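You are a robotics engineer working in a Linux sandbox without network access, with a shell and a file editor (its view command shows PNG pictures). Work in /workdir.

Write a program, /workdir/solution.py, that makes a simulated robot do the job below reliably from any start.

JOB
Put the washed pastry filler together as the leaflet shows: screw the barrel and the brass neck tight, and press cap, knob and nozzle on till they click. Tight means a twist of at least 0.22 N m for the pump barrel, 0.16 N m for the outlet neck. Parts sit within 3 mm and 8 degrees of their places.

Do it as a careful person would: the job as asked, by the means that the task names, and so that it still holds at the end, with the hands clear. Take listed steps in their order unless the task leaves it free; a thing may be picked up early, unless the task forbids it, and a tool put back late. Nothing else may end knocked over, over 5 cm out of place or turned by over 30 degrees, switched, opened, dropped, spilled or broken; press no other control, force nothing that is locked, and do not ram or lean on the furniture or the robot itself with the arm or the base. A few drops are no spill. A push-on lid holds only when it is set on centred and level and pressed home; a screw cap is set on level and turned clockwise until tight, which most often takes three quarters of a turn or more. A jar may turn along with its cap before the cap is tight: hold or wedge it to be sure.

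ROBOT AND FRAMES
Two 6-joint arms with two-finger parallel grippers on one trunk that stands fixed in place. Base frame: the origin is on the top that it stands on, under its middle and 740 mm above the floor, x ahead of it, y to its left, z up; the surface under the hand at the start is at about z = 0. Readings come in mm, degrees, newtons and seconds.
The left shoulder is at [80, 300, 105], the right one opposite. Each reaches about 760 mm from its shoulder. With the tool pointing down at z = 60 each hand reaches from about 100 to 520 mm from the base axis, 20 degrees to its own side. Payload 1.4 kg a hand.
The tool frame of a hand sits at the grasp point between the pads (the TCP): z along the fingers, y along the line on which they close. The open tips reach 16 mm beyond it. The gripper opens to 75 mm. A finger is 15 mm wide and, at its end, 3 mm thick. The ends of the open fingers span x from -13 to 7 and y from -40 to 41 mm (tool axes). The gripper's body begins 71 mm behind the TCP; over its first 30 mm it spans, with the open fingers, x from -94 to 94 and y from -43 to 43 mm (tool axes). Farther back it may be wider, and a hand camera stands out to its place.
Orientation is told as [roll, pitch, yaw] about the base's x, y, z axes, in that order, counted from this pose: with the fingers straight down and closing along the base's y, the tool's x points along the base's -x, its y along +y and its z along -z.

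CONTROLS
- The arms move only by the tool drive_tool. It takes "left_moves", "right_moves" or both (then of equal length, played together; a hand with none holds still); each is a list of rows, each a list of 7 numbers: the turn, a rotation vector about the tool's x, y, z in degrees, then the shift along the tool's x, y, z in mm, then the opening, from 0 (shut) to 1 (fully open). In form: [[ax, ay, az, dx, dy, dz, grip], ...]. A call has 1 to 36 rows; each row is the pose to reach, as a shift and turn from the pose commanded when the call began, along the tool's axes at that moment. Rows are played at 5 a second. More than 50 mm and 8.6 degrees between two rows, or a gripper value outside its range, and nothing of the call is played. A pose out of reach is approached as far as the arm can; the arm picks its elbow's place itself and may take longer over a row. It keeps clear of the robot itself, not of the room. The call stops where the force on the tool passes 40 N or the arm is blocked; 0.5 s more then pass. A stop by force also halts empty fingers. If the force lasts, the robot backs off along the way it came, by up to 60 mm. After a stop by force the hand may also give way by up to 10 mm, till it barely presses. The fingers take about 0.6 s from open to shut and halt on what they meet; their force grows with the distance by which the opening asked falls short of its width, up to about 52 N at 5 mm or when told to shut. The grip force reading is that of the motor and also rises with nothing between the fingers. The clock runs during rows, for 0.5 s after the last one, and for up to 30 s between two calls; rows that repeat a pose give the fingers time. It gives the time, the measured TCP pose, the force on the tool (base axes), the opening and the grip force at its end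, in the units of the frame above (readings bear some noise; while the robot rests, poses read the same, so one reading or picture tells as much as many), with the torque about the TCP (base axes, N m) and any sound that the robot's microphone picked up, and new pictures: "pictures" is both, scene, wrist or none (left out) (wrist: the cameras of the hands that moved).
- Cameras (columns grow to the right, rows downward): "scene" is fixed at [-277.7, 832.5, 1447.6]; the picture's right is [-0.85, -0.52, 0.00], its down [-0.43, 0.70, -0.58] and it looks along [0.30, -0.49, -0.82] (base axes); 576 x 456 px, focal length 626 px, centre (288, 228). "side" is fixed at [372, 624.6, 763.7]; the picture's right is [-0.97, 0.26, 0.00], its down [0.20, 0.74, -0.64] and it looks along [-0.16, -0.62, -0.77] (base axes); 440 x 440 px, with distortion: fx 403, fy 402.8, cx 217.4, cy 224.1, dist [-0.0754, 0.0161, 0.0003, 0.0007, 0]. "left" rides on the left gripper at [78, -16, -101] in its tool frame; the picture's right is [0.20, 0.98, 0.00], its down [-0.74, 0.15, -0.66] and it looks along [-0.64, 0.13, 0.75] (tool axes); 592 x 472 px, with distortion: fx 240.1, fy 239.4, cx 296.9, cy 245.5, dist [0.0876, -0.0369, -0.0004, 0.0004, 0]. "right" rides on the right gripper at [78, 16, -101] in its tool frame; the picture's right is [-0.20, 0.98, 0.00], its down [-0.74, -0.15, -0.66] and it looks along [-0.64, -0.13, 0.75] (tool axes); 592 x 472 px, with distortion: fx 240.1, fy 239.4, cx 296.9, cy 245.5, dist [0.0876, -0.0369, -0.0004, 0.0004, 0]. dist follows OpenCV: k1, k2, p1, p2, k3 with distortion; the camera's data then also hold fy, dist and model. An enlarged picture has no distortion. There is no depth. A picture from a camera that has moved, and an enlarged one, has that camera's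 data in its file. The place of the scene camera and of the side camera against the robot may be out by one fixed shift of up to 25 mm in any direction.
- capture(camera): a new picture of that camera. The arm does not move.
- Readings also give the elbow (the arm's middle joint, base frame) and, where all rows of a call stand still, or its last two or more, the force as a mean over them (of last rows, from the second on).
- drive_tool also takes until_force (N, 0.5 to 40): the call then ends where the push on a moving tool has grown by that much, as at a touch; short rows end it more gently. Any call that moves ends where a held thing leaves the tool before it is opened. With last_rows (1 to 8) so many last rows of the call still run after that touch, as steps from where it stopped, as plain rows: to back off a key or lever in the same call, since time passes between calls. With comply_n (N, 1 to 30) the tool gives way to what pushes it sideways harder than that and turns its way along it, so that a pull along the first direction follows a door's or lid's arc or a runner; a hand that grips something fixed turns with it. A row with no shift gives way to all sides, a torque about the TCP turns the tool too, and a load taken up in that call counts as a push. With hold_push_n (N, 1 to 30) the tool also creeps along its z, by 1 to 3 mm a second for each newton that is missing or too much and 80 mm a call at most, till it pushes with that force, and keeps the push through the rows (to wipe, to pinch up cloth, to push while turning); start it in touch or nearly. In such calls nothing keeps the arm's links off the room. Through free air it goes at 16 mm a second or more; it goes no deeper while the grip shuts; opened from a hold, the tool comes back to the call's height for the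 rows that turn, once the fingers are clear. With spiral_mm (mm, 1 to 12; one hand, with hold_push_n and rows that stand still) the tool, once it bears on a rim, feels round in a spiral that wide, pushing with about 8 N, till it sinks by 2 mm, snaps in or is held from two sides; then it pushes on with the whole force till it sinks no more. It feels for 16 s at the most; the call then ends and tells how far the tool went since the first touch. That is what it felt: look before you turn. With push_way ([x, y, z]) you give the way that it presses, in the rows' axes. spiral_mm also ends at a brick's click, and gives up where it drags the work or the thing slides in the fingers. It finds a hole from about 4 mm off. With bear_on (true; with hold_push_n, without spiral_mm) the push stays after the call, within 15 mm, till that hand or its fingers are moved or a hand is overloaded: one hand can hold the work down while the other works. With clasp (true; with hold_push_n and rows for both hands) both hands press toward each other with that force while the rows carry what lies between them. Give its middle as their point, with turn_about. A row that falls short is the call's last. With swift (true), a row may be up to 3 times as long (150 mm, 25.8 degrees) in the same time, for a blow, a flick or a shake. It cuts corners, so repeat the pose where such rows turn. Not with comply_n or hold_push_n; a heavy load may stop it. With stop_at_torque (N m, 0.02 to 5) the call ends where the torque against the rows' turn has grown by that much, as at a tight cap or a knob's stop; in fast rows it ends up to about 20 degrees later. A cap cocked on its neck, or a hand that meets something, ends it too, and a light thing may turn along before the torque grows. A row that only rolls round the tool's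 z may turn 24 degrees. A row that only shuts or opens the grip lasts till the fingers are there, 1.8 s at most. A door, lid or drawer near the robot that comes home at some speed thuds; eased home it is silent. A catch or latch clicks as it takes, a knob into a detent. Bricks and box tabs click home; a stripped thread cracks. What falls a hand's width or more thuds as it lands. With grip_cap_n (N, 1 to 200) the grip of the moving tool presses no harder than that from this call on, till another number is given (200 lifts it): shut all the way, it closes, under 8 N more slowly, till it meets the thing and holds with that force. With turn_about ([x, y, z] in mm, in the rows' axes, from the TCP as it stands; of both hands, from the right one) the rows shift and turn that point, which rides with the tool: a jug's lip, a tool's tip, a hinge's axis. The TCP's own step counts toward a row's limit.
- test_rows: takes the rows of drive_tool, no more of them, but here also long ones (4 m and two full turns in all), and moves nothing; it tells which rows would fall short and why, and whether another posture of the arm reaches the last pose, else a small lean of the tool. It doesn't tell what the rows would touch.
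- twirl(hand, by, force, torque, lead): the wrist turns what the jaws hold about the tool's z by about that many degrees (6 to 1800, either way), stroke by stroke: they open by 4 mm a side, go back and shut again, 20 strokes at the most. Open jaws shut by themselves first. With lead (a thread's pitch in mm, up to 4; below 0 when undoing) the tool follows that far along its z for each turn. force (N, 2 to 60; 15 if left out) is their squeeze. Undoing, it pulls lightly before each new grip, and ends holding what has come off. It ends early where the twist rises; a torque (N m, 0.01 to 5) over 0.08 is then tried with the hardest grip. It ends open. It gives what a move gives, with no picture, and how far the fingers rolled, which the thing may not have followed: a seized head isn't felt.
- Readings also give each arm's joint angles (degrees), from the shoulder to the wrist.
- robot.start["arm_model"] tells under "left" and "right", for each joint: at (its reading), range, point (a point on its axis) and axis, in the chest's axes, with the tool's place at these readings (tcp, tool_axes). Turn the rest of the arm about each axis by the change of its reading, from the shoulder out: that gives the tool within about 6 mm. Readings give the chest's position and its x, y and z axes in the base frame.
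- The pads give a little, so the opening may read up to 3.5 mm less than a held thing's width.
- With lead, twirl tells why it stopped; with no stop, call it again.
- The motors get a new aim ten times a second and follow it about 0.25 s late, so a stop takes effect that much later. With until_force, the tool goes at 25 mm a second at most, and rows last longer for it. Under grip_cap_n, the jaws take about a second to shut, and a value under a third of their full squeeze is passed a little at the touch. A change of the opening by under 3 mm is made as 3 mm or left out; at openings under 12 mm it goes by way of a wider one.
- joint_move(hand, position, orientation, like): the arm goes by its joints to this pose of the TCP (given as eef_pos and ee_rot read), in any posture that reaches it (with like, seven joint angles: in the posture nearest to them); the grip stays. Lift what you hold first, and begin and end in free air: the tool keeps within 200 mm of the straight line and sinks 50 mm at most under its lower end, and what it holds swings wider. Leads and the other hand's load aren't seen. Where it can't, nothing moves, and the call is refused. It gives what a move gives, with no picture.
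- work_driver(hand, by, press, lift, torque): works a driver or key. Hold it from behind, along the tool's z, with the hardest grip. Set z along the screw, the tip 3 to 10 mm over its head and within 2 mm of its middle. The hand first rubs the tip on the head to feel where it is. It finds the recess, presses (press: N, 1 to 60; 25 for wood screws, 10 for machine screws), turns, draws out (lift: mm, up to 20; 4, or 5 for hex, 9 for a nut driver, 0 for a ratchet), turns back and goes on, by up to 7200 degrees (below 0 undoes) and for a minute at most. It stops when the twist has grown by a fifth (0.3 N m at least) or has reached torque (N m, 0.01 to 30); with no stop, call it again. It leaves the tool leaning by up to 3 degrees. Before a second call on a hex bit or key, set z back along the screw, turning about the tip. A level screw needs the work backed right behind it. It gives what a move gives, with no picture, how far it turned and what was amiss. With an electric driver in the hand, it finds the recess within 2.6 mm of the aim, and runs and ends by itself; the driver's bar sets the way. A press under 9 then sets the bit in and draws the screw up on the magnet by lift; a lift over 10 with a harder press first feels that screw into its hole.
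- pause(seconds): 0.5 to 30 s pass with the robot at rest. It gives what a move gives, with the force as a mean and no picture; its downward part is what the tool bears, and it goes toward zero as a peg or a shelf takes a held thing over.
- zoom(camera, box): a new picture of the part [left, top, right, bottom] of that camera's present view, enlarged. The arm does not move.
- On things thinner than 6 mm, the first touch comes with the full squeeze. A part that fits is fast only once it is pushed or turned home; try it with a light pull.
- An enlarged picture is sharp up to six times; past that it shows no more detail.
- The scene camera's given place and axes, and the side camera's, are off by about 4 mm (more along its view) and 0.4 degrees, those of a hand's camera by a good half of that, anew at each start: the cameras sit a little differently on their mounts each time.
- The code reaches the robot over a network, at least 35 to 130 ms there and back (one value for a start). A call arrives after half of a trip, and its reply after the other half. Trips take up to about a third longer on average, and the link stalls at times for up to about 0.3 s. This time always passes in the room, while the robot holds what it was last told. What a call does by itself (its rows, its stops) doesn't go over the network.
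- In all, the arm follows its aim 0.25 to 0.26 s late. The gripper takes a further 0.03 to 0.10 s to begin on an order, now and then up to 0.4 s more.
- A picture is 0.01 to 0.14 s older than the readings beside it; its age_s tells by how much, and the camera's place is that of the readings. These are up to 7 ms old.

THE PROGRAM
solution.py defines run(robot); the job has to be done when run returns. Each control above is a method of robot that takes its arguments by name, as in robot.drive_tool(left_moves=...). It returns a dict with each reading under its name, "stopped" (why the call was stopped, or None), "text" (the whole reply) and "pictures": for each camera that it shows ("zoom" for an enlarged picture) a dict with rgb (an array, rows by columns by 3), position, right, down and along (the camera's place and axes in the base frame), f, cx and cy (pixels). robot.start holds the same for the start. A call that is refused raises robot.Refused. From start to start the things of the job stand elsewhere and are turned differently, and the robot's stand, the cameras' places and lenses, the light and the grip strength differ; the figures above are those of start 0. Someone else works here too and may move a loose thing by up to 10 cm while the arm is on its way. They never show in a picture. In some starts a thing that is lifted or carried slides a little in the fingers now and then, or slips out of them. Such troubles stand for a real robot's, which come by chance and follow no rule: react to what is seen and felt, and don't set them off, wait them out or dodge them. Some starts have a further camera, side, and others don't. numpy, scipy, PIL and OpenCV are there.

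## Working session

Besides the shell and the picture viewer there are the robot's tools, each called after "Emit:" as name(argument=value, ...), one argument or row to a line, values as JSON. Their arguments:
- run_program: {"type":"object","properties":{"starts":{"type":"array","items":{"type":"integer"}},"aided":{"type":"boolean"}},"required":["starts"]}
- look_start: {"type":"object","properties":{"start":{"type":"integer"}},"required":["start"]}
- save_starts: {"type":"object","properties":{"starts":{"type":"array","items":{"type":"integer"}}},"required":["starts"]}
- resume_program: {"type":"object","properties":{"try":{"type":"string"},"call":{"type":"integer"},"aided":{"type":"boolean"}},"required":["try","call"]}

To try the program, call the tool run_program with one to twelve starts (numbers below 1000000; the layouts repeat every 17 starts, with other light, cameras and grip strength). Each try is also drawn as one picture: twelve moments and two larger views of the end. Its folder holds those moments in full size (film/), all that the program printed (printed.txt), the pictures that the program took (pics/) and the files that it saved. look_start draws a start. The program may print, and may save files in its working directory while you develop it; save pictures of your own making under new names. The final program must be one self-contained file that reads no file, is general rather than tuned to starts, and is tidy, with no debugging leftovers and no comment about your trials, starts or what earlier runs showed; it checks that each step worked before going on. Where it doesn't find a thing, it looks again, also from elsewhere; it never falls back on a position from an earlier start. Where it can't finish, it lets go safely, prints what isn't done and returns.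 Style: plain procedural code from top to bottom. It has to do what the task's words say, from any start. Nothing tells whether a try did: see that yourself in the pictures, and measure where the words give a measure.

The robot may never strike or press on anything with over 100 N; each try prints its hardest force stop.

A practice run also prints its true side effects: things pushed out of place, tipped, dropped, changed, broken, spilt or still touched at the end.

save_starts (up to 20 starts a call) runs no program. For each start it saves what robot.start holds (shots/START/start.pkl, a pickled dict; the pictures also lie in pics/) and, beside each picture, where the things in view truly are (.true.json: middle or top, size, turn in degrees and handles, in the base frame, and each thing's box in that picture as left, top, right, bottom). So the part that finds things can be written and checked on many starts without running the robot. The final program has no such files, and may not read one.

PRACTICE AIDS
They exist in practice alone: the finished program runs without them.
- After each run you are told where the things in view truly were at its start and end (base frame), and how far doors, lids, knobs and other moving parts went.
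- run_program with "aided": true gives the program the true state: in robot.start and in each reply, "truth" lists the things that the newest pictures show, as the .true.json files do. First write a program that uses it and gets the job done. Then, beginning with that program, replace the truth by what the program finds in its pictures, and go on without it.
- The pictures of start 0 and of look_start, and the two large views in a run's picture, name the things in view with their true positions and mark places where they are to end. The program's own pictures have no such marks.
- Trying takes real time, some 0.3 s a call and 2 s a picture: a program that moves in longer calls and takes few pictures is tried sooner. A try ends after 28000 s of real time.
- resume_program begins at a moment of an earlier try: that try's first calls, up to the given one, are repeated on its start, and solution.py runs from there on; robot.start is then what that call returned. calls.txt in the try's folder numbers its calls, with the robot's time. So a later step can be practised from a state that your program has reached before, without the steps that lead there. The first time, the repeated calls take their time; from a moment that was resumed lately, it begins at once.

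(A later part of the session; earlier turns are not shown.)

```bash
cd /workdir; cat src/d_see.py
```

```text
# ---------------------------------------------------------------- seeing

FINGER = [(x, y, z) for z, back, thick in ((16, -4.4, 2.8), (-12, -29, 7.4)) for x in (back, 7) for y in (0, thick)]
ROOT = [(x, y, z) for z, back, thick in ((-12, -29, 7.4), (-50, -73, 24), (-60, -98, 24)) for x in (back, 7) for y in (0, thick)]
FINGERS = [shape(solids=[np.multiply(FINGER, (1, side, 1))]) for side in (1, -1)]
ROOTS = [shape(solids=[np.multiply(ROOT, (1, side, 1))]) for side in (1, -1)]
PALM = shape(solids=[[(x, y, z) for x in (-100, 14) for y in (-64, 64) for z in (-54, -140)]])
# The middle and the spread of log(red / green) and log(blue / green), and the range of the brightness.
COLOURS = {'grey': ((0, -0.02), (0.18, 0.27), (-20, 200)), 'steel': ((0, -0.02), (0.18, 0.27), (-20, 200)),
           'white': ((0.02, -0.06), (0.15, 0.22), (33, 200)),
           'black': ((0.02, -0.04), (0.18, 0.24), (-20, 54)), 'blue': ((-0.38, 0.34), (0.22, 0.22), (-20, 200)),
           'red': ((1.15, -0.2), (0.55, 0.5), (-20, 200)), 'green': ((-0.7, -0.65), (0.65, 0.55), (-20, 200)),
           'yellow': ((0.3, -1.6), (0.35, 0.95), (-20, 200))}
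BOARD_BLUE = (-0.34, 0.31)


def picture(w, arm, box=None):
    """A picture from the arm's camera: the whole view, or a box of it enlarged."""
    reply = w.robot.capture(camera=arm.name) if box is None else w.robot.zoom(camera=arm.name, box=[int(v) for v in box])
    shot = reply['pictures'][arm.name if box is None else 'zoom']
    keep_state(w, arm, shot)  #DEV
    rgb = cv2.GaussianBlur(shot['rgb'].astype(np.float32) / 255, (0, 0), 0.7)
    levels = np.log(rgb + 0.02)
    chroma = levels[..., ::2] - levels[..., 1:2]
    off_blue = chroma[::4, ::4].reshape(-1, 2) - BOARD_BLUE
    board = length(off_blue) < 0.25
    if board.mean() > 0.03:
        arm.cast = np.median(off_blue[board], 0).astype(np.float32)
    return Bag(arm=arm, q=arm.q, gap=arm.gap, lens=lens_of(shot), pose=camera_pose(w, arm), lab=cv2.cvtColor(rgb, cv2.COLOR_RGB2Lab),
               rgb=rgb,  #DEV
               chroma=(chroma - arm.cast).astype(np.float16), tints={})


def project(lens, points):
    """Pixels of points in the camera's frame, and which of them are in the picture."""
    flat = points[..., :2] / np.maximum(points[..., 2:], 1)
    square = np.minimum((flat ** 2).sum(-1, keepdims=True), 2.6)
    pixels = lens.centre + lens.focal * flat * (1 + square * (lens.bend[0] + square * lens.bend[1]))
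    return pixels, (points[..., 2] > 20) & (pixels > 3).all(-1) & (pixels < lens.size - 3).all(-1)


def sample(image, pixels):
    flat = (pixels - 0.5).astype(np.float32).reshape(-1, 2)
    flat = np.resize(flat, (len(flat) // 1000 + 1, 1000, 2))
    out = cv2.remap(image, flat, None, cv2.INTER_LINEAR, borderMode=cv2.BORDER_REPLICATE)
    return out.reshape(-1, *image.shape[2:])[:pixels.size // 2].reshape(pixels.shape[:-1] + image.shape[2:])


def tint(pic, colour):
    """How well each pixel has the colour, from 0 to 1."""
    if colour not in pic.tints:
        middle, spread, (dark, bright) = map(np.float32, COLOURS[colour])
        off = np.minimum(length((np.maximum(pic.chroma, -1.6) - middle) / spread), 3)
        light = pic.lab[..., 0]
        pic.tints[colour] = np.clip((light - dark) / 12, 0, 1) * np.clip((bright - light) / 12, 0, 1) / (1 + off ** 12)
    return pic.tints[colour]


def hand_shapes(tool, gap):
    sides = [tool @ shift(0, side * gap / 2, 0) for side in (1, -1)]
    return [*zip(FINGERS, sides), *zip(ROOTS, sides), (PALM, tool)]


def in_front(blockers, points):
    """Which points, in the camera's frame, are hidden by the blockers."""
    hit = np.zeros(len(points), bool)
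    for body, T in blockers:
        middle = carry(T, body.middle)
        near = ~hit & (length(np.cross(unit(points), middle)) < body.size) & (length(points) > length(middle) - body.size)
        if near.any():
            back = inverse(T)
            hit[near] = hidden_by(body, carry(back, points[near]), back[:3, 3])
    return hit


def visible_edges(pic, body, T, blockers):
    """The edge points of a shape in a picture, and how a small step of the shape moves them outward."""
    eye = inverse(T)[:3, 3]
    scale = pic.lens.focal[0] / length(eye - body.middle)
    step = max(4 / scale, min(body.size / 25, 5))
    points, tangents, outward, contour = edges_of(body, eye, step)
    pixels, ok = project(pic.lens, carry(T, points))
    ok[ok] = ~in_front(blockers, carry(T, points[ok] + 0.5 * outward[ok]))
    points, pixels = points[ok], pixels[ok]
    slopes = np.stack([project(pic.lens, carry(T, points + 0.01 * axis))[0] - pixels for axis in np.eye(3)], -1) * 100
    normals = unit(np.einsum('nij,nj->ni', slopes, tangents[ok]))[:, ::-1] * [-1, 1]
    pull = np.einsum('ni,nij->nj', normals, slopes)
    sign = np.where((pull * outward[ok]).sum(1) < 0, -1, 1)[:, None]
    return Bag(pixels=pixels, normals=normals * sign, weight=np.where(contour[ok], 1, 0.4), contour=contour[ok], scale=scale,
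               share=min(1, ok.sum() / min(len(ok), 500 / step)),
               slope=np.c_[pull, np.cross(points, pull) * np.pi / 180] * sign)


def edge_marks(pic, edges, reach, colour):
    """Offsets and strengths of the clearest edges along each normal that have the colour on their inner side."""
    offsets = np.arange(-reach - 3, reach + 4.0)
    spots = edges.pixels[:, None] + offsets[:, None] * edges.normals[:, None]
    aside = 1.5 * edges.normals[:, None, ::-1] * [-1, 1]
    values = (sample(pic.lab, spots - aside) + sample(pic.lab, spots) + sample(pic.lab, spots + aside)) / 3
    change = length(values[:, 3:-1] - values[:, 1:-3])
    a, b, c = change[:, :-2], change[:, 1:-1], change[:, 2:]
    strength = np.where((b >= a) & (b > c), b * b / (b * b + (9 if colour in ('blue', 'steel') else 25)), 0)
    strength *= np.maximum(0.25 + 0.75 * sample(tint(pic, colour), spots[:, :-6] + 0.5 * edges.normals[:, None]), 0.7 * (colour == 'steel'))
    places = offsets[3:-3] + 0.5 * (a - c) / np.minimum(a - 2 * b + c, -1e-6)
    best = np.argsort(-strength, axis=1)[:, :3 + reach // 10]
    return np.take_along_axis(places, best, 1), np.take_along_axis(strength, best, 1)


def fit(pic, body, colour, T, doubt, blockers, start=None):
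    """Lays the edges of a shape that is expected at T, with the covariance doubt, on those of the picture.

    Returns the step from T, the information that the picture gives on it, and how well the edges agree."""
    step, firmness, rng = np.zeros(6) if start is None else unscrew(inverse(T) @ start), np.linalg.inv(doubt), np.random.default_rng(0)
    for stage in range(start is not None, 3):
        edges = visible_edges(pic, body, T @ screw(step), blockers)
        if len(edges.pixels) < 12:
            return None
        J, fine = edges.slope, max(0.6, body.blur * edges.scale)
        spread = np.percentile(np.sqrt(((J @ doubt) * J).sum(1)), 85) if stage == 0 else 2.5 * fine / stage
        places, strength = edge_marks(pic, edges, int(np.clip(2.8 * spread + 2 * fine, 4, 70)), colour)
        tries = np.zeros((1, 6))
        if spread > 3 * fine:
            tries = np.r_[tries, rng.multivariate_normal(np.zeros(6), doubt, int(min(60, 4 * spread / fine)))]
        for blur in np.geomspace(max(fine, 0.45 * spread), fine, 12 if len(tries) > 1 else 5):
            misses = places - (tries @ J.T)[..., None]
            likely = strength * np.exp(-0.5 * (misses / blur) ** 2)
            share = likely / (likely.sum(-1, keepdims=True) + 0.25) * edges.weight[:, None] / (6 * blur * blur)
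            information = (J.T * share.sum(-1)[:, None]) @ J
            tries = np.linalg.solve(information + firmness, ((share * places).sum(-1) @ J - firmness @ step)[..., None])[..., 0]
        agree = (strength * np.exp(-0.5 * ((places - (tries @ J.T)[..., None]) / (1.5 * fine)) ** 2)).max(-1) @ edges.weight
        best = np.argmax(agree - (((tries + step) @ firmness) * (tries + step)).sum(1))
        step = step + tries[best]
        if len(tries) == 1 and np.abs(J @ tries[0]).max() < 2 * fine:
            break
    return Bag(step=step, information=information[best], match=agree[best] / edges.weight.sum(), share=edges.share,
               surprise=step @ firmness @ step)


def tool_slopes(w, arm, camera=False):
    """How the tool or the camera moves, in the world, with each unknown of its arm."""
    foot = foot_pose(w, arm)
    frames = chain(arm.q + joint_errors(w, arm, arm.q))
    joints = np.array([sign * adjoint(foot @ frame)[:, 3 + axis] for frame, (axis, sign) in zip(frames, JOINT_AXES)]).T
    return np.c_[joints, adjoint(foot), camera * adjoint(camera_pose(w, arm)), joints * weight_torques(arm.q), joints, joints]


def place_of(w, thing):
    """The pose of a thing in the world. Its own T is told from the hand that holds it, or from the base once it is fitted."""
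    return tool_pose(w, thing.holder) @ thing.T if thing.holder else w.base.T @ thing.T if thing.fitted else thing.T


def middle_of(w, thing):
    return carry(place_of(w, thing), thing.body.middle)


def spread_about(frame, spread):
    """Covariance of a pose that is unsure by so much along and about the axes of a frame on it."""
    return adjoint(frame) @ np.diag(np.square(np.array(spread, float))) @ adjoint(frame).T


def about_middle(body, spread):
    return spread_about(pose(at=body.middle), spread)


def put(w, thing, T, spread, holder=None, fitted=False):
    """Believes a thing to be at T, apart from all that was known before."""
    thing.T, thing.holder, thing.fitted = T, holder, fitted
    w.P[thing.slots] = w.P[:, thing.slots] = 0
    unsettle(w, thing, spread)


def unsettle(w, thing, spread):
    """Adds doubt to a thing's pose: along its own axes, or along the tool's at the pads if it is held."""
    frame = inverse(thing.T) @ shift(0, 0, 8) if thing.holder else pose(at=thing.body.middle)
    w.P[np.ix_(thing.slots, thing.slots)] += spread_about(frame, spread)


def blockers_of(w, pic, thing):
    """What may hide a thing: shapes and their poses in the camera's frame."""
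    back = inverse(pic.pose)
    out = hand_shapes(inverse(pic.arm.mount @ screw(w.x[pic.arm.slots][MOUNT])), pic.gap)
    other = w.arms[HANDS[pic.arm.name == 'left']]
    if pic.q is pic.arm.q:
        out += hand_shapes(back @ tool_pose(w, other), other.gap)
    return out + [(t.body, back @ place_of(w, t)) for t in w.things.values() if t is not thing and t.T is not None]


def expect(w, pic, thing, alone):
    """The pose of a thing in the camera's frame, how it hangs on the unknowns, and its covariance."""
    A = np.zeros((6, len(w.x)))
    A[:, thing.slots] = np.eye(6)
    T = place_of(w, thing)
    if not alone:
        pic.pose = camera_pose(w, pic.arm)
        A[:, pic.arm.slots] -= adjoint(inverse(T)) @ tool_slopes(w, pic.arm, camera=True)
        if thing.holder:
            A[:, thing.holder.slots] += adjoint(inverse(T)) @ tool_slopes(w, thing.holder)
        if thing.fitted:
            A[:, w.base.slots] += adjoint(inverse(thing.T))
    return inverse(pic.pose) @ T, A, A @ w.P @ A.T + about_middle(thing.body, [1.2 if alone else 0.2] * 3 + [12 / thing.body.size] * 3)


def learn(w, A, doubt, found):
    """Kalman update of the arms' errors and the things' poses from one fit."""
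    link = w.P @ A.T
    w.x += link @ np.linalg.solve(doubt, found.step)
    w.P -= link @ np.linalg.solve(np.eye(6) + found.information @ doubt, found.information) @ link.T
    w.P = (w.P + w.P.T) / 2
    for thing in w.things.values():
        if thing.T is not None:
            thing.T = thing.T @ screw(w.x[thing.slots])
        w.x[thing.slots] = 0


def follow(w, pic, thing, alone=False, least=0.36, start=None):
    """Fits one thing in a picture and, if it agrees, learns from it: about the thing alone, or about the arms as well."""
    T, A, doubt = expect(w, pic, thing, alone)
    found = fit(pic, thing.body, thing.colour, T, doubt, blockers_of(w, pic, thing), start)
    if found:
        found.good = found.match > least and found.surprise < 40 and found.share > 0.35
        if found.good:
            learn(w, A, doubt, found)
            pic.pose = pic.pose if alone else camera_pose(w, pic.arm)
    return found


def follow_fingers(w, pic):
    """Learns how the camera sits on the hand from the fingers in its picture."""
    for side in (0, 1):
        hand = blockers_of(w, pic, None)[:5]
        body, T = hand.pop(side)
        A = np.zeros((6, len(w.x)))
        A[:, pic.arm.slots[MOUNT]] = -adjoint(inverse(T))
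        doubt = A @ w.P @ A.T + about_middle(body, [0.2] * 3 + [0.5] * 3)
        found = fit(pic, body, 'black', T, doubt, hand)
        if found and found.match > 0.4:
            learn(w, A, doubt, found)


# ---------------------------------------------------------------- finding

def ground_at(w, xy):
    """Height of the table, or of the board or base that stands on it."""
    heights = np.array([0, 12, 14, 50.0])
    points = np.c_[np.tile(xy[:2], (4, 1)), heights - 1]
    inside = [(carry(inverse(t.T), points) @ solid.planes[:, :3].T + solid.planes[:, 3]).max(1) < 0
              for t in map(w.things.get, FIXTURES[:3]) if t.T is not None for solid in t.body.solids]
    return (heights * np.any(inside, 0)).max()


def at_rest(w, body, rot, xy):
    """The pose of a shape that is turned by rot and rests on the ground with its middle at xy."""
    T = rot @ pose(at=-body.middle)
    return shift(xy[0], xy[1], ground_at(w, xy) - carry(T, body.cloud)[:, 2].min()) @ T


def propped(w, body, T):
    """The pose of a shape that leans on the edge of what it partly covers at T, in a list; an empty one if it covers no edge."""
    middle = carry(T, body.middle)
    feet = carry(T, body.skin[::3]) - middle
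    ground = np.array([ground_at(w, middle + foot) for foot in feet])
    a, b, level = np.linalg.lstsq(np.c_[feet[:, :2], np.ones(len(feet))], ground, rcond=None)[0]
    lean = pose(at=middle + (level - ground_at(w, middle)) * UP) @ screw([0, 0, 2, *np.degrees(np.arctan([1.3 * b, -1.3 * a])), 0])
    return [lean @ pose(at=-middle) @ T] * bool(np.ptp(ground))


def upside_down(body, T):
    return T @ pose(at=body.middle) @ turn(1, 180) @ pose(at=-body.middle)


def colour_map(w, pic, thing, points, unknown=0.3):
    """How well the picture shows the thing's colour at these points of the world."""
    local = carry(inverse(pic.pose), points.reshape(-1, 3))
    pixels, ok = project(pic.lens, local)
    values = np.full(len(local), unknown, np.float32)
    values[ok] = sample(tint(pic, thing.colour), pixels[ok])
    ok &= values > 0.3
    grounds = [SHAPES[name] for name in FIXTURES[thing.colour in ('grey', 'steel', 'white'):3]]
    blockers = [(body, T) for body, T in blockers_of(w, pic, thing) if not any(body is ground for ground in grounds)]
    values[np.nonzero(ok)[0][in_front(blockers, 3 * local[ok])]] = unknown
    return values.reshape(points.shape[:-1])


def stencil(pic, body, T, points):
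    """Weights over a grid of points: the mean inside the shape's silhouette less the mean round it."""
    back = inverse(T)
    eye = carry(back, pic.pose[:3, 3])
    inside = hidden_by(body, 2 * carry(back, points.reshape(-1, 3)) - eye, eye).reshape(points.shape[:-1]).astype(np.float32)
    round_it = cv2.dilate(inside, np.ones((5, 5))) - inside
    return inside / max(inside.sum(), 1) - round_it / max(round_it.sum(), 1)


def grid_round(xy, level, cell, count):
    steps = np.arange(-count, count + 1) * cell
    return np.stack(np.broadcast_arrays(xy[0] + steps[:, None], xy[1] + steps, level), -1)


def best_views(w, pics, point, count):
    """The pictures that show a point largest, with nothing known in front of it."""
    pics = sorted(pics, key=lambda pic: length(pic.pose[:3, 3] - point) ** 2 / pic.lens.focal[0] / max(pic.pose[2, 3] - point[2], 1))
    local = [carry(inverse(pic.pose), [point]) for pic in pics]
    return list(islice((pic for pic, at in zip(pics, local) if project(pic.lens, at)[1][0] and not in_front(blockers_of(w, pic, None)[:5], at)[0]), count))


def seeds(w, thing, pics, centre, radius):
    """Patches of the thing's colour and about its size on which the pictures agree, clearest first."""
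    body, out = thing.body, []
    cell = max(3.5, body.size / 12)
    blur = max(min(body.high[0], 0.4 * body.size) * 0.6, 4.5) / cell
    for level in {'barrel': (25, 85), 'hopper': (40, 90), 'ball': (12, 27)}.get(thing.kind, [20]):
        points = grid_round(centre, level, cell, int(radius / cell))
        maps = np.array([colour_map(w, pic, thing, points, np.nan) for pic in pics])
        values = np.nansum(maps, 0) / (np.isfinite(maps).sum(0) + 0.6)
        blob = cv2.GaussianBlur(values, (0, 0), blur) - cv2.GaussianBlur(values, (0, 0), 3 * blur)
        peaks = (blob > 0.08) & (blob == cv2.dilate(blob, np.ones((int(5 * blur) | 1,) * 2)))
        free = [distance_to(t.body, carry(inverse(place_of(w, t)), points[peaks])) > 3 for t in w.things.values()
                if t.T is not None and t.name not in FIXTURES[:3]]
        out += list(zip(blob[peaks] * np.all(free, 0), points[peaks]))
    return [at for score, at in sorted(out, key=lambda seed: -seed[0]) if score]


def guesses(w, thing, pics, centre, radius):
    """Resting poses whose silhouettes cover patches of the thing's colour, best first."""
    body, cell, out = thing.body, thing.body.size / 9, []
    rests = [turn(2, yaw) @ turn(1, tilt) for tilt in LOOKS[thing.kind][1]
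             for yaw in (range(0, 360, 15 if body.size > 55 else 30) if tilt % 180 or body.solids else [0])]
    for at in seeds(w, thing, pics, centre, radius)[:min(30, 6 + 150 // len(rests))]:
        window = grid_round(at, at[2], cell, 22)
        views = [(pic, colour_map(w, pic, thing, window)) for pic in best_views(w, pics, at, 3)]
        for rot in rests if views else ():
            T = at_rest(w, body, rot, at)
            scores = sum(cv2.matchTemplate(values, stencil(pic, body, T, window[8:-8, 8:-8]), cv2.TM_CCORR) for pic, values in views)
            best = np.unravel_index(scores.argmax(), scores.shape)
            out.append((scores[best] / (len(views) + 0.2), at_rest(w, body, rot, at[:2] + (np.array(best) - 8) * cell)))
    return sorted(out, key=lambda guess: -guess[0])


def agreement(w, thing, pics):
    """Fits the thing in the pictures. Says how well edges and colour agree there, from 0 to about 1."""
    body, marks = thing.body, []
    for pic in pics:
        found = follow(w, pic, thing, alone=True, least=0.25)
        if found and found.share > 0.35:
            at = middle_of(w, thing)
            window = grid_round(at, at[2], body.size / 9, 14)
            cover = (colour_map(w, pic, thing, window) * stencil(pic, body, place_of(w, thing), window)).sum()
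            marks.append((found.share, (found.match + cover) / 2 * (1 if found.surprise < 40 else 0.5)))
    return sum(share * mark for share, mark in marks) / (sum(share for share, _ in marks) + 0.15)


def best_of(w, thing, poses, pics, spread, least):
    """Fits the thing from each of the poses and believes the best. Returns how well it was seen, or 0 and forgets it."""
    best = (least, None)
    for T in poses:
        views = pics if thing.name in FIXTURES else best_views(w, pics, carry(T, thing.body.middle), 4)
        put(w, thing, T, spread)
        agreement(w, thing, views)
        put(w, thing, thing.T, np.divide(spread, 3))
        best = max(best, (agreement(w, thing, views), thing.T), key=lambda pair: pair[0])
    put(w, thing, best[1], np.divide(spread, 2.5))
    return 0 if best[1] is None else best[0]


def find(w, thing, pics, centre, radius, least=0.35):
    """Looks for a thing within a square of the table."""
    put(w, thing, None, [0] * 6)
    body, poses = thing.body, []
    for score, T in guesses(w, thing, pics, centre, radius):
        alike = [other for other in poses if length(carry(T, body.middle) - carry(other, body.middle)) < body.size / 2]
        same = [other for other in alike if angle_between(T[:3, :3].T, other[:3, :3].T).max() < 20]
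        if score > 0.15 and len(poses) < 10 and len(alike) < 5 and not same:
            poses.append(T)
    if thing.name in FIXTURES:
        return best_of(w, thing, poses, pics, [10, 10, 8, 3, 3, 6], least)
    poses += [leaning for T in poses[:3] for leaning in propped(w, body, T) if thing.kind != 'ball']
    return best_of(w, thing, poses, pics, [4, 4, 5, 11, 11, 25], least)


def ribs(w, pics, thing):
    """How much more ribbed the upper half of the barrel looks than its lower half."""
    total = 0
    for pic in pics:
        T = inverse(pic.pose) @ thing.T
        eye = inverse(T)[:3, 3]
        a, z = np.meshgrid(np.arctan2(eye[1], eye[0]) + np.radians(np.arange(-50, 51, 2)), np.r_[20:33:2, 43:56:2])
        pixels, ok = project(pic.lens, carry(T, np.stack([20 * np.cos(a), 20 * np.sin(a), z], -1).reshape(-1, 3)))
        light = sample(pic.lab, pixels)[:, 0].reshape(a.shape)
        rough = np.median(np.abs(2 * light[:, 3:-3] - light[:, :-6] - light[:, 6:]), 1)
        total += ok.all() * np.log((np.median(rough[7:]) + 0.5) / (np.median(rough[:7]) + 0.5))
    return total
```

```bash
cd /workdir; cat src/e_room.py src/f_move.py
```

```text
# ---------------------------------------------------------------- keeping clear

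def finger_balls():
    out = []
    for z in (14.5, 10, 5, -1, -7, -14, -23, -34, -48):
        r = np.interp(-z, (-16, 12, 50), (3, 7, 23)) / 2
        back = np.interp(-z, (-16, 12, 32, 48), (-5, -30, -55, -98))
        out += [(x, r, z, r) for x in np.linspace(7 - r, back + r, 4 if z > -20 else 5)]
    return np.array(out)


FINGER_BALLS = finger_balls()
PALM_BALLS = np.array([(x, y, -72, 16) for x in (-5, -25, -45, -65, -83) for y in (-32, -11, 11, 32)]
                      + [(-44, 0, -100, 33), (-44, 0, -130, 33), (-82, 0, -92, 19), (0, 0, -112, 16), (25, 0, -112, 18), (50, 0, -112, 22)])
LINK_BALLS = ((1, (0, 0, 90), 45), (1, (0, 0, 180), 45), (2, (0, 0, 0), 50), (2, (70, 0, 55), 40), (2, (160, 0, 60), 35),
              (3, (0, 0, 0), 45), (3, (50, 0, -60), 42), (4, (0, 0, 0), 40))
PARK = {name: np.array([side * 60, -25, 95, 70, 0, 0.0]) for name, side in zip(HANDS, (1, -1))}


def hand_balls(arm, gap):
    """Centres and radii of balls that fill the gripper, in the tool's frame, for one opening or for many."""
    balls = np.r_[FINGER_BALLS, FINGER_BALLS * [1, -1, 1, 1], PALM_BALLS, [[84, arm.mount[1, 3], -106, 25]]]
    sides = np.r_[np.repeat([0.5, -0.5], len(FINGER_BALLS)), np.zeros(len(PALM_BALLS) + 1)]
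    return balls + np.multiply.outer(gap, np.outer(sides, [0, 1, 0, 0]))


def link_balls(w, arm, q):
    frames = chain(q + joint_errors(w, arm, q))
    foot = foot_pose(w, arm)
    centres = np.concatenate([carry(foot @ frames[link], [at]) for link, at, _ in LINK_BALLS], -2)
    return foot @ frames[-1], centres, np.array([ball[2] for ball in LINK_BALLS], float)


def room_round(w, centres, radii):
    """For each set of balls, the smallest gap to the table and to the things on it."""
    gaps = centres[..., 2] - radii
    for thing in w.things.values():
        if thing.T is not None and not thing.holder:
            T = place_of(w, thing)
            near = np.nonzero(centres[..., 2] - radii < carry(T, thing.body.skin)[:, 2].max() + 40)
            points = carry(inverse(T), centres[near])
            close = ((points > thing.body.low - 40 - radii[near[1], None]) & (points < thing.body.high + 40 + radii[near[1], None])).all(1)
            near = near[0][close], near[1][close]
            gaps[near] = np.minimum(gaps[near], distance_to(thing.body, points[close]) - radii[near[1]])
    return gaps


def clearance(w, arm, q, gap=None):
    """For each posture, the smallest gap between the arm and everything else, 40 at the most.

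    With no opening given, it is for the hand as it is, with what it holds and the other arm where it stands."""
    T, links, link_radii = link_balls(w, arm, q)
    balls = hand_balls(arm, arm.gap if gap is None else gap)
    if gap is None and arm.load:
        points = carry(arm.load.T, arm.load.body.skin)
        balls = np.r_[balls, np.c_[points, np.zeros(len(points))]]
    centres = np.concatenate([carry(T, balls[..., :3]), links], 1)
    radii = np.r_[balls.reshape(-1, *balls.shape[-2:])[0, :, 3], link_radii]
    gaps = room_round(w, centres, radii).min(1)
    if gap is None:
        other = w.arms[HANDS[arm.name == 'left']]
        tool, places, sizes = link_balls(w, other, other.q)
        for centre, size in (*zip(places, sizes + 10), (carry(tool, [-20, 0, -60]), 125)):
            gaps = np.minimum(gaps, (length(centres[:, ::-1][:, ::2] - centre) - radii[::-1][::2]).min(1) - size)
    return np.minimum(gaps, 40)


def route(w, arm, goal, margin=20):
    """Postures that lead to the goal through free air, or None. The margin shrinks toward ends that have less."""
    ends = np.array([arm.q, goal])
    tools = link_balls(w, arm, ends)[0]
    lifts = [[0, -8, 0, 0, 0, 0], [0, -18, 0, 0, 0, 0], [0, -8, -14, 14, 0, 0], [0, -32, 8, 0, 0, 0], [0, -20, -20, 20, 0, 0]]
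    strays = np.random.default_rng(0).normal([0, -12, 0, 0, 0, 0], [20, 14, 18, 25, 25, 25], (30, 6))
    nodes = np.r_[np.clip(ends[:, None] + np.r_[lifts, strays], LOW + 3, HIGH - 3).reshape(-1, 6),
                  [[q[0], -15, 85, 70, 0, q[5]] for q in ends],
                  *[joints_for(w, arm, shift(0, 0, up) @ tools @ shift(0, 0, -back)) for up, back in ((40, 0), (100, 0), (20, 50))]]
    limit = np.minimum(clearance(w, arm, ends) - 1.5, margin)

    def free(qs):
        away = length(link_balls(w, arm, qs)[0][:, None, :3, 3] - tools[:, :3, 3])
        return clearance(w, arm, qs) > np.minimum((limit + 0.2 * away).min(1), margin)

    nodes = nodes[joint_room(nodes) > 0]
    nodes = np.r_[ends, nodes[free(nodes)]]
    costs, passed = length((nodes[:, None] - nodes) * [1.5, 1.5, 1, 0.7, 0.5, 0.3]) + 3, set()
    for _ in range(250):
        onward, path = dijkstra(costs, indices=1, return_predecessors=True)[1], [0]
        while path[-1] > 1 or len(path) == 1:
            path.append(onward[path[-1]])
        if path[-1] < 0:
            break
        for a, b in zip(path, path[1:]):
            if (a, b) not in passed and not free(np.array(waypoints(nodes[a], [nodes[b]], 12, 5))).all():
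                costs[[a, b]] += 2
                costs[:, [a, b]] += 2
                costs[a, b] = costs[b, a] = np.inf
                break
            passed.add((a, b))
        else:
            return list(nodes[path[1:]])
    return None


def views_of(w, arm, target, distance, slant=12, floor=0, avoid=()):
    """Postures from which the camera sees the target well, best first; avoid lists directions that were tried."""
    bearing, lean, roll, far, aim = np.random.default_rng(0).uniform([0, 0, 0, -0.25, 14], [360, 70, 360, 0.7, 32], (14000, 5)).T
    cameras = shift(*target) @ turn(2, bearing) @ turn(1, lean) @ shift(0, 0, distance * np.exp(far)) @ turn(0, 180) @ turn(2, roll) @ turn(0, -aim)
    tools = cameras @ inverse(arm.mount)
    q = joints_for(w, arm, tools)
    cost = np.abs(lean - slant) + 70 * np.abs(far) + 0.5 * np.abs(aim - 25) + 0.12 * length(q - arm.q) + 0.15 * np.abs(q[:, 4])
    for way in avoid:
        cost += 1.5 * np.maximum(35 - angle_between(cameras[:, :3, 3] - target, way), 0)
    best = np.nonzero(joint_room(q) > 3)[0]
    balls = hand_balls(arm, 75)
    best = best[(carry(tools[best], balls[:, :3])[..., 2] - balls[:, 3]).min(1, initial=999) > floor]
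    for thing in w.things.values():
        if thing.T is not None and not thing.holder and length(middle_of(w, thing) - target) > 15:
            back = inverse(place_of(w, thing))
            cost[best] += 60 * hidden_by(thing.body, carry(back, cameras[best, :3, 3]), carry(back, target + 3 * UP))
    for batch in np.array_split(best[np.argsort(cost[best])][:600], 10):
        yield from q[batch[clearance(w, arm, q[batch]) > 22]] if len(batch) else ()


# ---------------------------------------------------------------- moving

class Slipped(Exception):
    """The held part has left the fingers."""


def holds(arm, width):
    return max(width - 6, 0.4 * width) < arm.gap < width + 3


def waypoints(start, goals, step=40, swing=8):
    """The joint angles of the rows that lead through the goals."""
    out = []
    for goal in goals:
        n = 1
        while True:
            qs = start + (goal - start) * np.linspace(0, 1, n + 1)[:, None]
            T = chain(qs)[-1]
            moves = inverse(T[:-1]) @ T[1:]
            angles = np.degrees(np.arccos(np.clip((np.trace(moves, axis1=1, axis2=2) - 2) / 2, -1, 1)))
            excess = max(length(moves[:, :3, 3]).max() / step, angles.max() / swing)
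            if excess <= 1:
                break
            n = int(n * excess) + 1
        out += list(qs[1:])
        start = goal
    return out


def drive(w, arm, goals, grip=None, rest=1, step=40, **options):
    """Leads the joints through the goals. Their aim runs a little ahead, to make up for friction. Returns the last reply."""
    arm.grip = arm.grip if grip is None else float(np.clip(grip / 75, 0, 1))
    before, aims, passed = arm.aim - arm.lead, [arm.aim], [arm.q, *goals[:-1]]
    for goal in goals:
        arm.lead = np.clip(arm.lead + 0.3 * (goal - before), np.minimum(arm.lead, -0.55 * LAG), np.maximum(arm.lead, 0.55 * LAG))
        aims.append(goal + arm.lead)
        before = goal
    path = waypoints(arm.aim, aims[1:], step) + aims[-1:] * rest
    for i in range(0, len(path), 36):
        rows = [[*np.roll(unscrew(inverse(chain(arm.aim)[-1]) @ T), 3).tolist(), arm.grip] for T in chain(np.array(path[i:i + 36]))[-1]]
        reply = read(w, w.robot.drive_tool(**{arm.name + '_moves': rows}, **options))
        arm.aim = arm.q + arm.lead if reply['stopped'] else path[i:i + 36][-1]
        if reply['stopped']:
            break
    for move in np.diff([*passed, arm.q], axis=0):
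        arm.way = np.clip(arm.way + move / 0.14, -1, 1)
    if arm.load and not arm.gap > 0.4 * arm.width:
        put(w, arm.load, at_rest(w, arm.load.body, np.eye(4), middle_of(w, arm.load)), [0] * 6)
        arm.load = None
        raise Slipped
    return reply


def in_reach(postures):
    """The postures up to the first one that the arm can't take."""
    return list(takewhile(lambda q: joint_room(q) > -1.5, postures))


def settle(arm, gain=0.65):
    """In free air, learns how far the joints trail their aim."""
    lag = arm.aim - arm.q
    excess = lag - np.clip(lag, -1.3 * LAG, 1.3 * LAG)
    arm.aim, arm.lead = arm.aim - excess, arm.lead + gain * (lag - excess - arm.lead)


def aim_pose(w, arm):
    """Where the tool would be if nothing held it up."""
    return tool_pose(w, arm, arm.aim - arm.lead)


def slide(w, arm, T, step=10, **options):
    """Moves the tool in a straight line to T, as far as the arm reaches."""
    here = aim_pose(w, arm)
    move = unscrew(inverse(here) @ T)
    count = int(max(length(move[:3]) / step, length(move[3:]) / 5)) + 1
    q = joints_for(w, arm, np.array([here @ screw(move * (i + 1) / count) for i in range(count)]))
    return drive(w, arm, in_reach(q), **options)


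def miss(w, arm, T):
    """How far the tool is from T, along the world's axes."""
    return tool_pose(w, arm)[:3, 3] - T[:3, 3]


def reach(w, arm, T, within=0.9, tries=4, **options):
    """Slides the tool to T through free air and makes good what it falls short. Says whether it got there."""
    for _ in range(tries):
        if slide(w, arm, T, **options)['stopped'] or length(miss(w, arm, T)) > 10:
            return False
        settle(arm)
        log('   reach', miss(w, arm, T))  #DEV
        if length(miss(w, arm, T) * [1, 1, 0.6]) < within:
            break
    return length(miss(w, arm, T)) < 2 + within


def travel(w, arm, goal, **options):
    """Takes the arm to a posture through free air. Says whether it got there."""
    way = route(w, arm, goal) if joint_room(goal) > -1.5 else None
    if way is None:
        log('no route', arm.q, goal)  #DEV
        return False
    stopped = drive(w, arm, way, **options)['stopped']
    settle(arm, 1)
    return not stopped and length(arm.q - goal) < 8


def take_turn(w, arm):
    """Parks the other arm, so that this one has the table to itself."""
    other = w.arms[HANDS[arm.name == 'left']]
    if length(other.q - PARK[other.name]) > 10 and not travel(w, other, PARK[other.name]):
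        drive(w, other, [other.q - [0, 20, 0, 0, 0, 0], PARK[other.name]])


def go_and_see(w, arm, target, distance, **wishes):
    """Takes the arm's camera to a view of the target. Says whether it got there."""
    return any(travel(w, arm, q) for q in islice(views_of(w, arm, target, distance, **wishes), 6))


def zoom_box(w, arm, target, half):
    """The box of the camera's view that shows so many mm round the target."""
    at = carry(inverse(camera_pose(w, arm)), target)
    size = np.clip(half * arm.lens.focal[1] / at[2] * 2 / arm.lens.size[1], 0.2, 0.99) * arm.lens.size
    corner = np.clip(project(arm.lens, at)[0] - size / 2, 0, arm.lens.size - size)
    return np.r_[corner, corner + size]
```

```bash
cd /workdir; cat src/g_survey.py src/h_plan.py
```

```text
# ---------------------------------------------------------------- looking round

def nearest_arm(w, point):
    return min(w.arms.values(), key=lambda arm: length(arm.foot[:2, 3] - point[:2]))


def look(w, arm, target, half):
    """An enlarged picture of the target, by which the arm takes its bearings on the base and the boards."""
    pic = picture(w, arm, zoom_box(w, arm, target, half))
    marks = [t for t in w.things.values() if t.T is not None and (t.name in FIXTURES[:3] or t.fitted)]
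    pic.marks = [t.name for t in marks if getattr(follow(w, pic, t), 'good', False)]
    return pic


def flat(T):
    return shift(T[0, 3], T[1, 3], 0) @ turn(2, np.degrees(np.arctan2(T[1, 0], T[0, 0])))


def first_glance(w):
    """Rough poses of the base and of both boards, from pictures taken high over the table."""
    pics = []
    for arm, side in zip(w.arms.values(), (1, -1)):
        drive(w, arm, [arm.q - [0, 15, 0, 0, 0, 0]])
        for swing, gap in ((-45, 24), (-10, 50), (25, 75)):
            drive(w, arm, [np.array([side * swing, -22, 102, 85, 0, 0.0])], grip=gap)
            pics.append(picture(w, arm))
            follow_fingers(w, picture(w, arm, [198, 140, 395, 297]))
        drive(w, arm, [PARK[arm.name]])
    boards = []
    for score, T in guesses(w, w.things['pump board'], pics, (350, 0), 700):
        if score > 0.3 and all(length(T[:3, 3] - other[:3, 3]) > 220 for other in boards):
            boards.append(T)
    centre = np.mean([T[:2, 3] for T in boards[:2]], 0) if len(boards) > 1 else (350, 0)
    return [T for _, T in guesses(w, w.base, pics, centre, 160 if len(boards) > 1 else 600)[:1]], boards[:2]


def pin_down(w, arm, names, near):
    """Tells which of the fixtures stands near a point, and sets the arm's bearings by it."""
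    tried = []
    for _ in range(3):
        if go_and_see(w, arm, near, 320, floor=150, avoid=tried):
            pic = picture(w, arm, zoom_box(w, arm, near, 190))
            tried.append(pic.pose[:3, 3] - near)
            seen = []
            for thing in map(w.things.get, names):
                kept = thing.T, w.P.copy()
                seen.append((find(w, thing, [pic], near, 140), thing.T, thing))
                thing.T, w.P = kept
            log('pin', arm.name, [(t.name, round(s, 2)) for s, _, t in seen])  #DEV
            score, T, thing = max(seen, key=lambda item: item[0])
            if score:
                if thing.T is None:
                    put(w, thing, flat(T), [30, 30, 0.1, 0.05, 0.05, 8])
                if getattr(follow(w, pic, thing, least=0.3, start=inverse(pic.pose) @ T), 'good', False):
                    return True
    return False


def find_fixtures(w):
    """Finds the base, the boards and the leaflet that stands behind the base. Says whether the base was found."""
    bases, boards = first_glance(w)
    if not bases:
        return False
    leaflet = w.things['leaflet']

    def behind(T):
        return flat(T) @ turn(2, 180 * (T[:2, 1] @ T[:2, 3] < 0)) @ shift(0, 255, 0)

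    put(w, leaflet, behind(bases[0]), [0] * 6)
    for arm in sorted(w.arms.values(), key=lambda arm: length(arm.foot[:3, 3] - bases[0][:3, 3])):
        take_turn(w, arm)
        if not pin_down(w, arm, ['base'], bases[0][:3, 3] + 30 * UP):
            return False
        put(w, leaflet, behind(w.base.T), [30, 12, 0.1, 0.05, 0.05, 2])
        for T in boards:
            if nearest_arm(w, T[:3, 3] - bases[0][:3, 3]) is arm:
                pin_down(w, arm, [name for name in FIXTURES[1:3] if w.things[name].T is None], T[:3, 3])
    return True


def sweep(w, spots, times, most):
    """Pictures that show each of the spots so many times, taken by the nearer arm."""
    pics = []
    spots = spots[room_round(w, spots[:, None] + 8 * UP, np.zeros(1))[:, 0] > 0]
    need = np.full(len(spots), float(times))
    near = np.exp(-(length(spots[:, None] - spots) / 130) ** 2)
    mine = {name: np.array([nearest_arm(w, spot).name == name for spot in spots]) for name in HANDS}
    for arm in w.arms.values():
        for _ in range(most):
            wish = near @ (need * mine[arm.name]) ** 2
            if wish.max() < 2.5:
                break
            take_turn(w, arm)
            target = spots[wish.argmax()]
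            if go_and_see(w, arm, target, 320, floor=150, avoid=[pic.pose[:3, 3] - target for pic in pics[-2:]]):
                pic = look(w, arm, target, 190)
                local = carry(inverse(pic.pose), spots)
                need -= project(pic.lens, local)[1] & ~in_front(blockers_of(w, pic, None), local) & (length(local) < 550)
                pic.from_base = inverse(w.base.T) @ pic.pose
                pics += [pic] * bool(pic.marks)
            need = np.maximum(need - 0.4 * near[wish.argmax()], 0)
    for pic in pics:
        pic.pose = w.base.T @ pic.from_base
    return pics


def table_spots(w):
    return carry(w.base.T, np.stack(np.meshgrid(np.arange(-450, 451, 50), np.arange(-200, 201, 50), 20), -1).reshape(-1, 3))


def survey(w):
    """Finds the loose parts round the base and the boards."""
    w.pics = pics = sweep(w, table_spots(w), 3, 8)
    dump(w)  #DEV
    leaflet, guess = w.things['leaflet'], w.things['leaflet'].T
    if not best_of(w, leaflet, [guess @ shift(x, 0, 0) for x in (0, -45, 45, -90, 90)], pics, [18, 12, 0.1, 0.05, 0.05, 2], 0.3):
        put(w, leaflet, guess, [0] * 6)
    for name in NAMES[len(FIXTURES):]:
        w.things[name].score = find(w, w.things[name], pics, w.base.T[:2, 3], 600, 0.3)


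# ---------------------------------------------------------------- choosing grips

def leaflet_step(name, on, x, entry, release, home, lean, squeeze, finish):
    return Bag(name=name, on=on, x=x, entry=entry, release=release, home=home, lean=lean, squeeze=squeeze, finish=finish)


# The part, what takes it and where along the base; the heights of its lower end as it meets that, is let go
# and is home; how far the hand may lean, how hard it squeezes, and what makes the part fast.
STEPS = [leaflet_step(*row) for row in (
    ('ball', 'base', IN, 50, 50, 19, 35, 15, 'set'),
    ('ball 2', 'base', OUT, 50, 50, 19, 35, 15, 'set'),
    ('cage', 'base', IN, 50, 26, 21, 35, 200, 'set'),
    ('gasket', 'base', PUMP, 50, 51, 34, 25, 5, 'set'),
    ('barrel', 'base', PUMP, 50, 45, 38.5, 60, 200, 'screw'),
    ('neck', 'base', OUT, 50, 45, 39.5, 60, 200, 'screw'),
    ('piston', 'barrel', PUMP, 113.5, 40, 39, 60, 200, 'set'),
    ('cap', 'piston', PUMP, 144, 104, 104, 50, 200, 'press'),
    ('knob', 'piston', PUMP, 153.5, 141.5, 141.5, 60, 200, 'press'),
    ('nozzle', 'neck', OUT, 84.5, 73, 72.5, 60, 200, 'press'),
    ('collar', 'nozzle', OUT, 127.5, 74.5, 72.5, 50, 20, 'set'),
    ('hopper', 'base', IN, 50, 40, 39, 45, 200, 'set'),
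    ('cover', 'hopper', IN, 127, 121.5, 121, 50, 200, 'set'))]
HOVER = 12

# Where the fingers may pinch each kind: heights along its axis, the width there, the stretch that has
# this width, how far the pinch lies off the axis, and whether the part can be fitted in that grip.
PINCHES = {
    'ball': [([8], 16, (8, 8), 0, True)],
    'cage': [([38], 4, (20, 46), 0, True), ([9], 24, (0, 16), 0, False)],
    'gasket': [([2.6, 3.3, 4], 39, (0, 5), 0, True)],
    'barrel': [([62, 50], 40, (0, 75), 0, True), ([35, 15], 40, (0, 75), 0, False)],
    'neck': [([23], 32, (11, 33), 0, True), ([40], 16, (33, 45), 0, False), ([4], 24, (0, 11), 0, False)],
    'piston': [([102, 92], 10, (14, 113), 0, True), ([65, 35], 10, (14, 113), 0, False), ([7], 29, (0, 14), 0, False)],
    'cap': [([8], 49, (0, 16), 0, True)],
    'knob': [([13], 32, (6, 20), 0, True)],
    'nozzle': [([12, 16], 23, (0, 20), 0, True)],
    'collar': [([7], 54, (0, 13), 0, True)],
    'hopper': [([77], 3.3, (44, 88), side * 36.2, True) for side in (1, -1)],
    'cover': [([21], 18, (10, 29), 0, True)],
}
LEANS = np.array([0, 10, 20, 30, 37, 44, 51, 58, 66, 90, 114, 122, 129, 136, 143, 150, 165])
SPINS = np.arange(0, 360, 15)
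SPARES = (17, 7)
SLANTS = (0, -12, 12)


def grips_of(arm, thing):
    """All grips on a thing, as poses of the tool in its frame, apart from the spin about its axis."""
    out = []
    for heights, width, (low, high), aside, final in PINCHES[thing.kind]:
        for height, lean, ahead in product(heights, np.r_[-LEANS[:0:-1], LEANS, 180], (14,) if thing.kind == 'gasket' else (3, 7, 11, 13.5)):
            G = shift(0, aside, height) @ turn(1, lean + 180) @ shift(1, 0, -ahead)
            x, _, z = carry(inverse(G), np.outer(np.arange(low, high + 0.5), UP)).T
            touch = ((z < 16) & (z > -12) & (x < 7) & (x > np.interp(z, (-12, 16), (-29, -4.4)))).sum()
            balls = hand_balls(arm, width + 3 + 2 * bool(aside))
            if (distance_to(thing.body, carry(G, balls[:, :3])) > balls[:, 3] - 0.5).all():
                cost = 60 / (touch + 4) + 0.25 * ahead + 0.03 * abs(height - thing.body.middle[2]) + 30 * (ahead == 13.5)
                out.append((G, width, lean, cost, final))
    for lean, ahead in product((-90, 90), (5, 9, 12)) if thing.kind in ('cage', 'neck', 'knob', 'nozzle') else ():
        out.append((pose(at=thing.body.middle) @ turn(1, lean + 180) @ turn(2, 90) @ shift(1, 0, -ahead), thing.body.high[2], lean, 12 + ahead, False))
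    return Bag(**dict(zip(('G', 'width', 'lean', 'cost', 'final'), map(np.array, zip(*out)))))


def grip_costs(w, arm, T, G, opening, lift, spins=SPINS, slack=0):
    """The cost of each grip at each spin on a thing at T; endless where the arm can't take it and go straight up by the lift.

    Slack eases the margins, for a grip that came out a little off the planned one."""
    tools = (T @ turn(2, spins)) @ G[:, None]
    costs = np.full(tools.shape[:2], np.inf)
    corners = [(x, y, z) for x, z in ((7, 16), (-98, -50), (98, -95)) for y in (-3, 3)]
    g, s = np.nonzero(carry(tools, corners)[..., 2].min(-1) > -slack)
    q = joints_for(w, arm, tools[g, s])
    ok = joint_room(q) > 2 - slack
    g, s, q = g[ok], s[ok], q[ok]
    room = np.minimum(joint_room(q), joint_room(joints_for(w, arm, shift(0, 0, np.broadcast_to(lift, len(G))[g]) @ tools[g, s])) + 1 + slack)
    ok = np.nonzero(room > 2 - slack)[0]
    for part in np.array_split(ok, len(ok) // 500 + 1) if len(ok) else ():
        gaps = clearance(w, arm, q[part], opening[g[part]])
        cost = 10 / np.maximum(gaps, 0.5) + 25 / np.maximum(room[part], 1) + 0.03 * np.abs(q[part, 4]) + 0.01 * np.abs(q[part, 5])
        cost += 0.06 * np.maximum(length(tools[g[part], s[part], :2, 3] - arm.foot[:2, 3]) - 420, 0)
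        costs[g[part], s[part]] = np.where(gaps > 0.8 - slack, cost, np.inf)
    return costs


def pick_costs(w, arm, thing, grips):
    """The costs of taking a thing where it lies, by how far the fingers open, grip and spin, and those spins."""
    spins = np.r_[SPINS + np.degrees(np.arctan2(thing.T[2, 1], thing.T[2, 0])), 0, 180]
    costs = np.array([grip_costs(w, arm, thing.T, grips.G, grips.width + spare, 45, spins) + 30 / spare for spare in SPARES])
    if thing.kind == 'cage':
        costs[:, grips.width < 10, :-2] = np.inf
    return costs + grips.cost[:, None] + 25 * np.abs((thing.T @ turn(2, spins))[:, 2, 1]), spins


def rest_costs(w, arm, rest, G, width, slack=0):
    """The costs of setting a thing down, by how far it leans as it is let go, grip and spin."""
    return np.array([grip_costs(w, arm, shift(0, 0, abs(slant) / 6) @ rest.T, G @ turn(1, slant), width + 14, 45, rest.spins, slack) + abs(slant)
                     for slant in SLANTS])


def seat_pose(w, step, height):
    """The pose of a step's part with its lower end at this height over the table, in line with what takes it."""
    at = carry(w.base.T, [step.x, 0, height])
    if step.on != 'base':
        T = place_of(w, w.things[step.on])
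        at = T[:3, 3] + T[:3, 2] * min(height - T[2, 3], w.things[step.on].body.high[2])
    return pose(w.base.T[:3, :3], [at[0], at[1], height])


def seat_costs(w, arm, thing, step, G, width, slack=0):
    """The cost of fitting the part with each grip at each spin."""
    lean = angle_between(-G[:, :3, 2], UP)
    costs = np.full((len(G), len(SPINS)), np.inf)
    ok = lean < step.lean + 3 * slack
    lift = np.maximum(step.entry + HOVER - step.release, thing.body.high[2] + 18 - G[ok, 2, 3])
    costs[ok] = grip_costs(w, arm, seat_pose(w, step, step.release), G[ok], width[ok] + 10, lift, SPINS, slack)
    return costs + 0.12 * lean[:, None]


def free_spots(w, thing, count):
    """Places on the bare table with room round them, among the things that are known to stand on it."""
    known = np.concatenate([carry(t.T, t.body.skin)[:, :2] for t in map(w.things.get, FIXTURES) if t.T is not None])
    hull = ConvexHull(known).equations
    spots = grid_round((350, 0), 10, 20, 30).reshape(-1, 3)
    spots = spots[((spots[:, :2] @ hull[:, :2].T + hull[:, 2]).max(1) < -20) & (spots[:, 0] > 110)]
    room = np.full(len(spots), 90.0)
    for other in w.things.values():
        if other.T is not None and other is not thing and not other.holder:
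            room = np.minimum(room, distance_to(other.body, carry(inverse(place_of(w, other)), spots)))
    wish, out = room - 0.04 * length(spots - w.base.T[:3, 3]), []
    for _ in range(count):
        if room[wish.argmax()] > thing.body.size + 12:
            out.append(spots[wish.argmax()])
        wish -= 60 * np.exp(-(length(spots - spots[wish.argmax()]) / 80) ** 2)
    return out


def plan_grip(w, thing, step):
    """The best arm and grip to take a thing with, and where it may be set down for a better grip."""
    arms = list(w.arms.values())
    grips = grips_of(arms[0], thing)
    picks = [pick_costs(w, arm, thing, grips) for arm in arms]
    first = np.array([costs.min((0, 2)) + [6 * thing.tried.count((arm.name, lean)) for lean in grips.lean] for arm, (costs, _) in zip(arms, picks)])
    kept, thing.T = thing.T, None
    last = np.array([seat_costs(w, arm, thing, step, grips.G, grips.width).min(1) for arm in arms]) + np.where(grips.final, 0, np.inf)
    onward, rests = last, []
    for turns, enough in (([np.eye(4)], 45), (turn(2, np.arange(0, 360, 45)) @ turn(1, 95 if thing.kind == 'piston' else 90), 55)):
        if (first + onward).min() > enough and np.isfinite(first).any():
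            for spot, rot in product(free_spots(w, thing, 8 if len(turns) == 1 else 5), turns):
                rests.append(Bag(T=at_rest(w, thing.body, rot, spot), spins=SPINS if len(turns) == 1 else np.array([0, 180])))
                rests[-1].costs = np.array([rest_costs(w, arm, rests[-1], grips.G, grips.width).min(2) for arm in arms])
            for _ in range(3):
                for rest in rests:
                    rest.value = (rest.costs[:, 0] + grips.cost + onward).min() + 20
                onward = np.min([last] + [rest.costs.min(1) + rest.value for rest in rests], 0)
    thing.T = kept
    a, g = np.unravel_index((first + onward).argmin(), first.shape)
    log('plan', thing.name, arms[a].name, 'lean', grips.lean[g], 'G', grips.G[g][:3, 3], 'first', first[a, g], 'last', last[a, g], 'onward', onward[a, g], len(rests))  #DEV
    if not np.isfinite(first[a, g] + onward[a, g]):
        return None
    costs, spins = picks[a]
    spare, spin = np.unravel_index(costs[:, g].argmin(), costs[:, g].shape)
    thing.tried.append((arms[a].name, grips.lean[g]))
    for rest in rests:
        rest.spins = rest.spins - spins[spin]
    return Bag(arm=arms[a], G=turn(2, spins[spin]) @ grips.G[g], width=grips.width[g], opening=grips.width[g] + SPARES[spare],
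               direct=last[a, g] <= onward[a, g], rests=rests)
```

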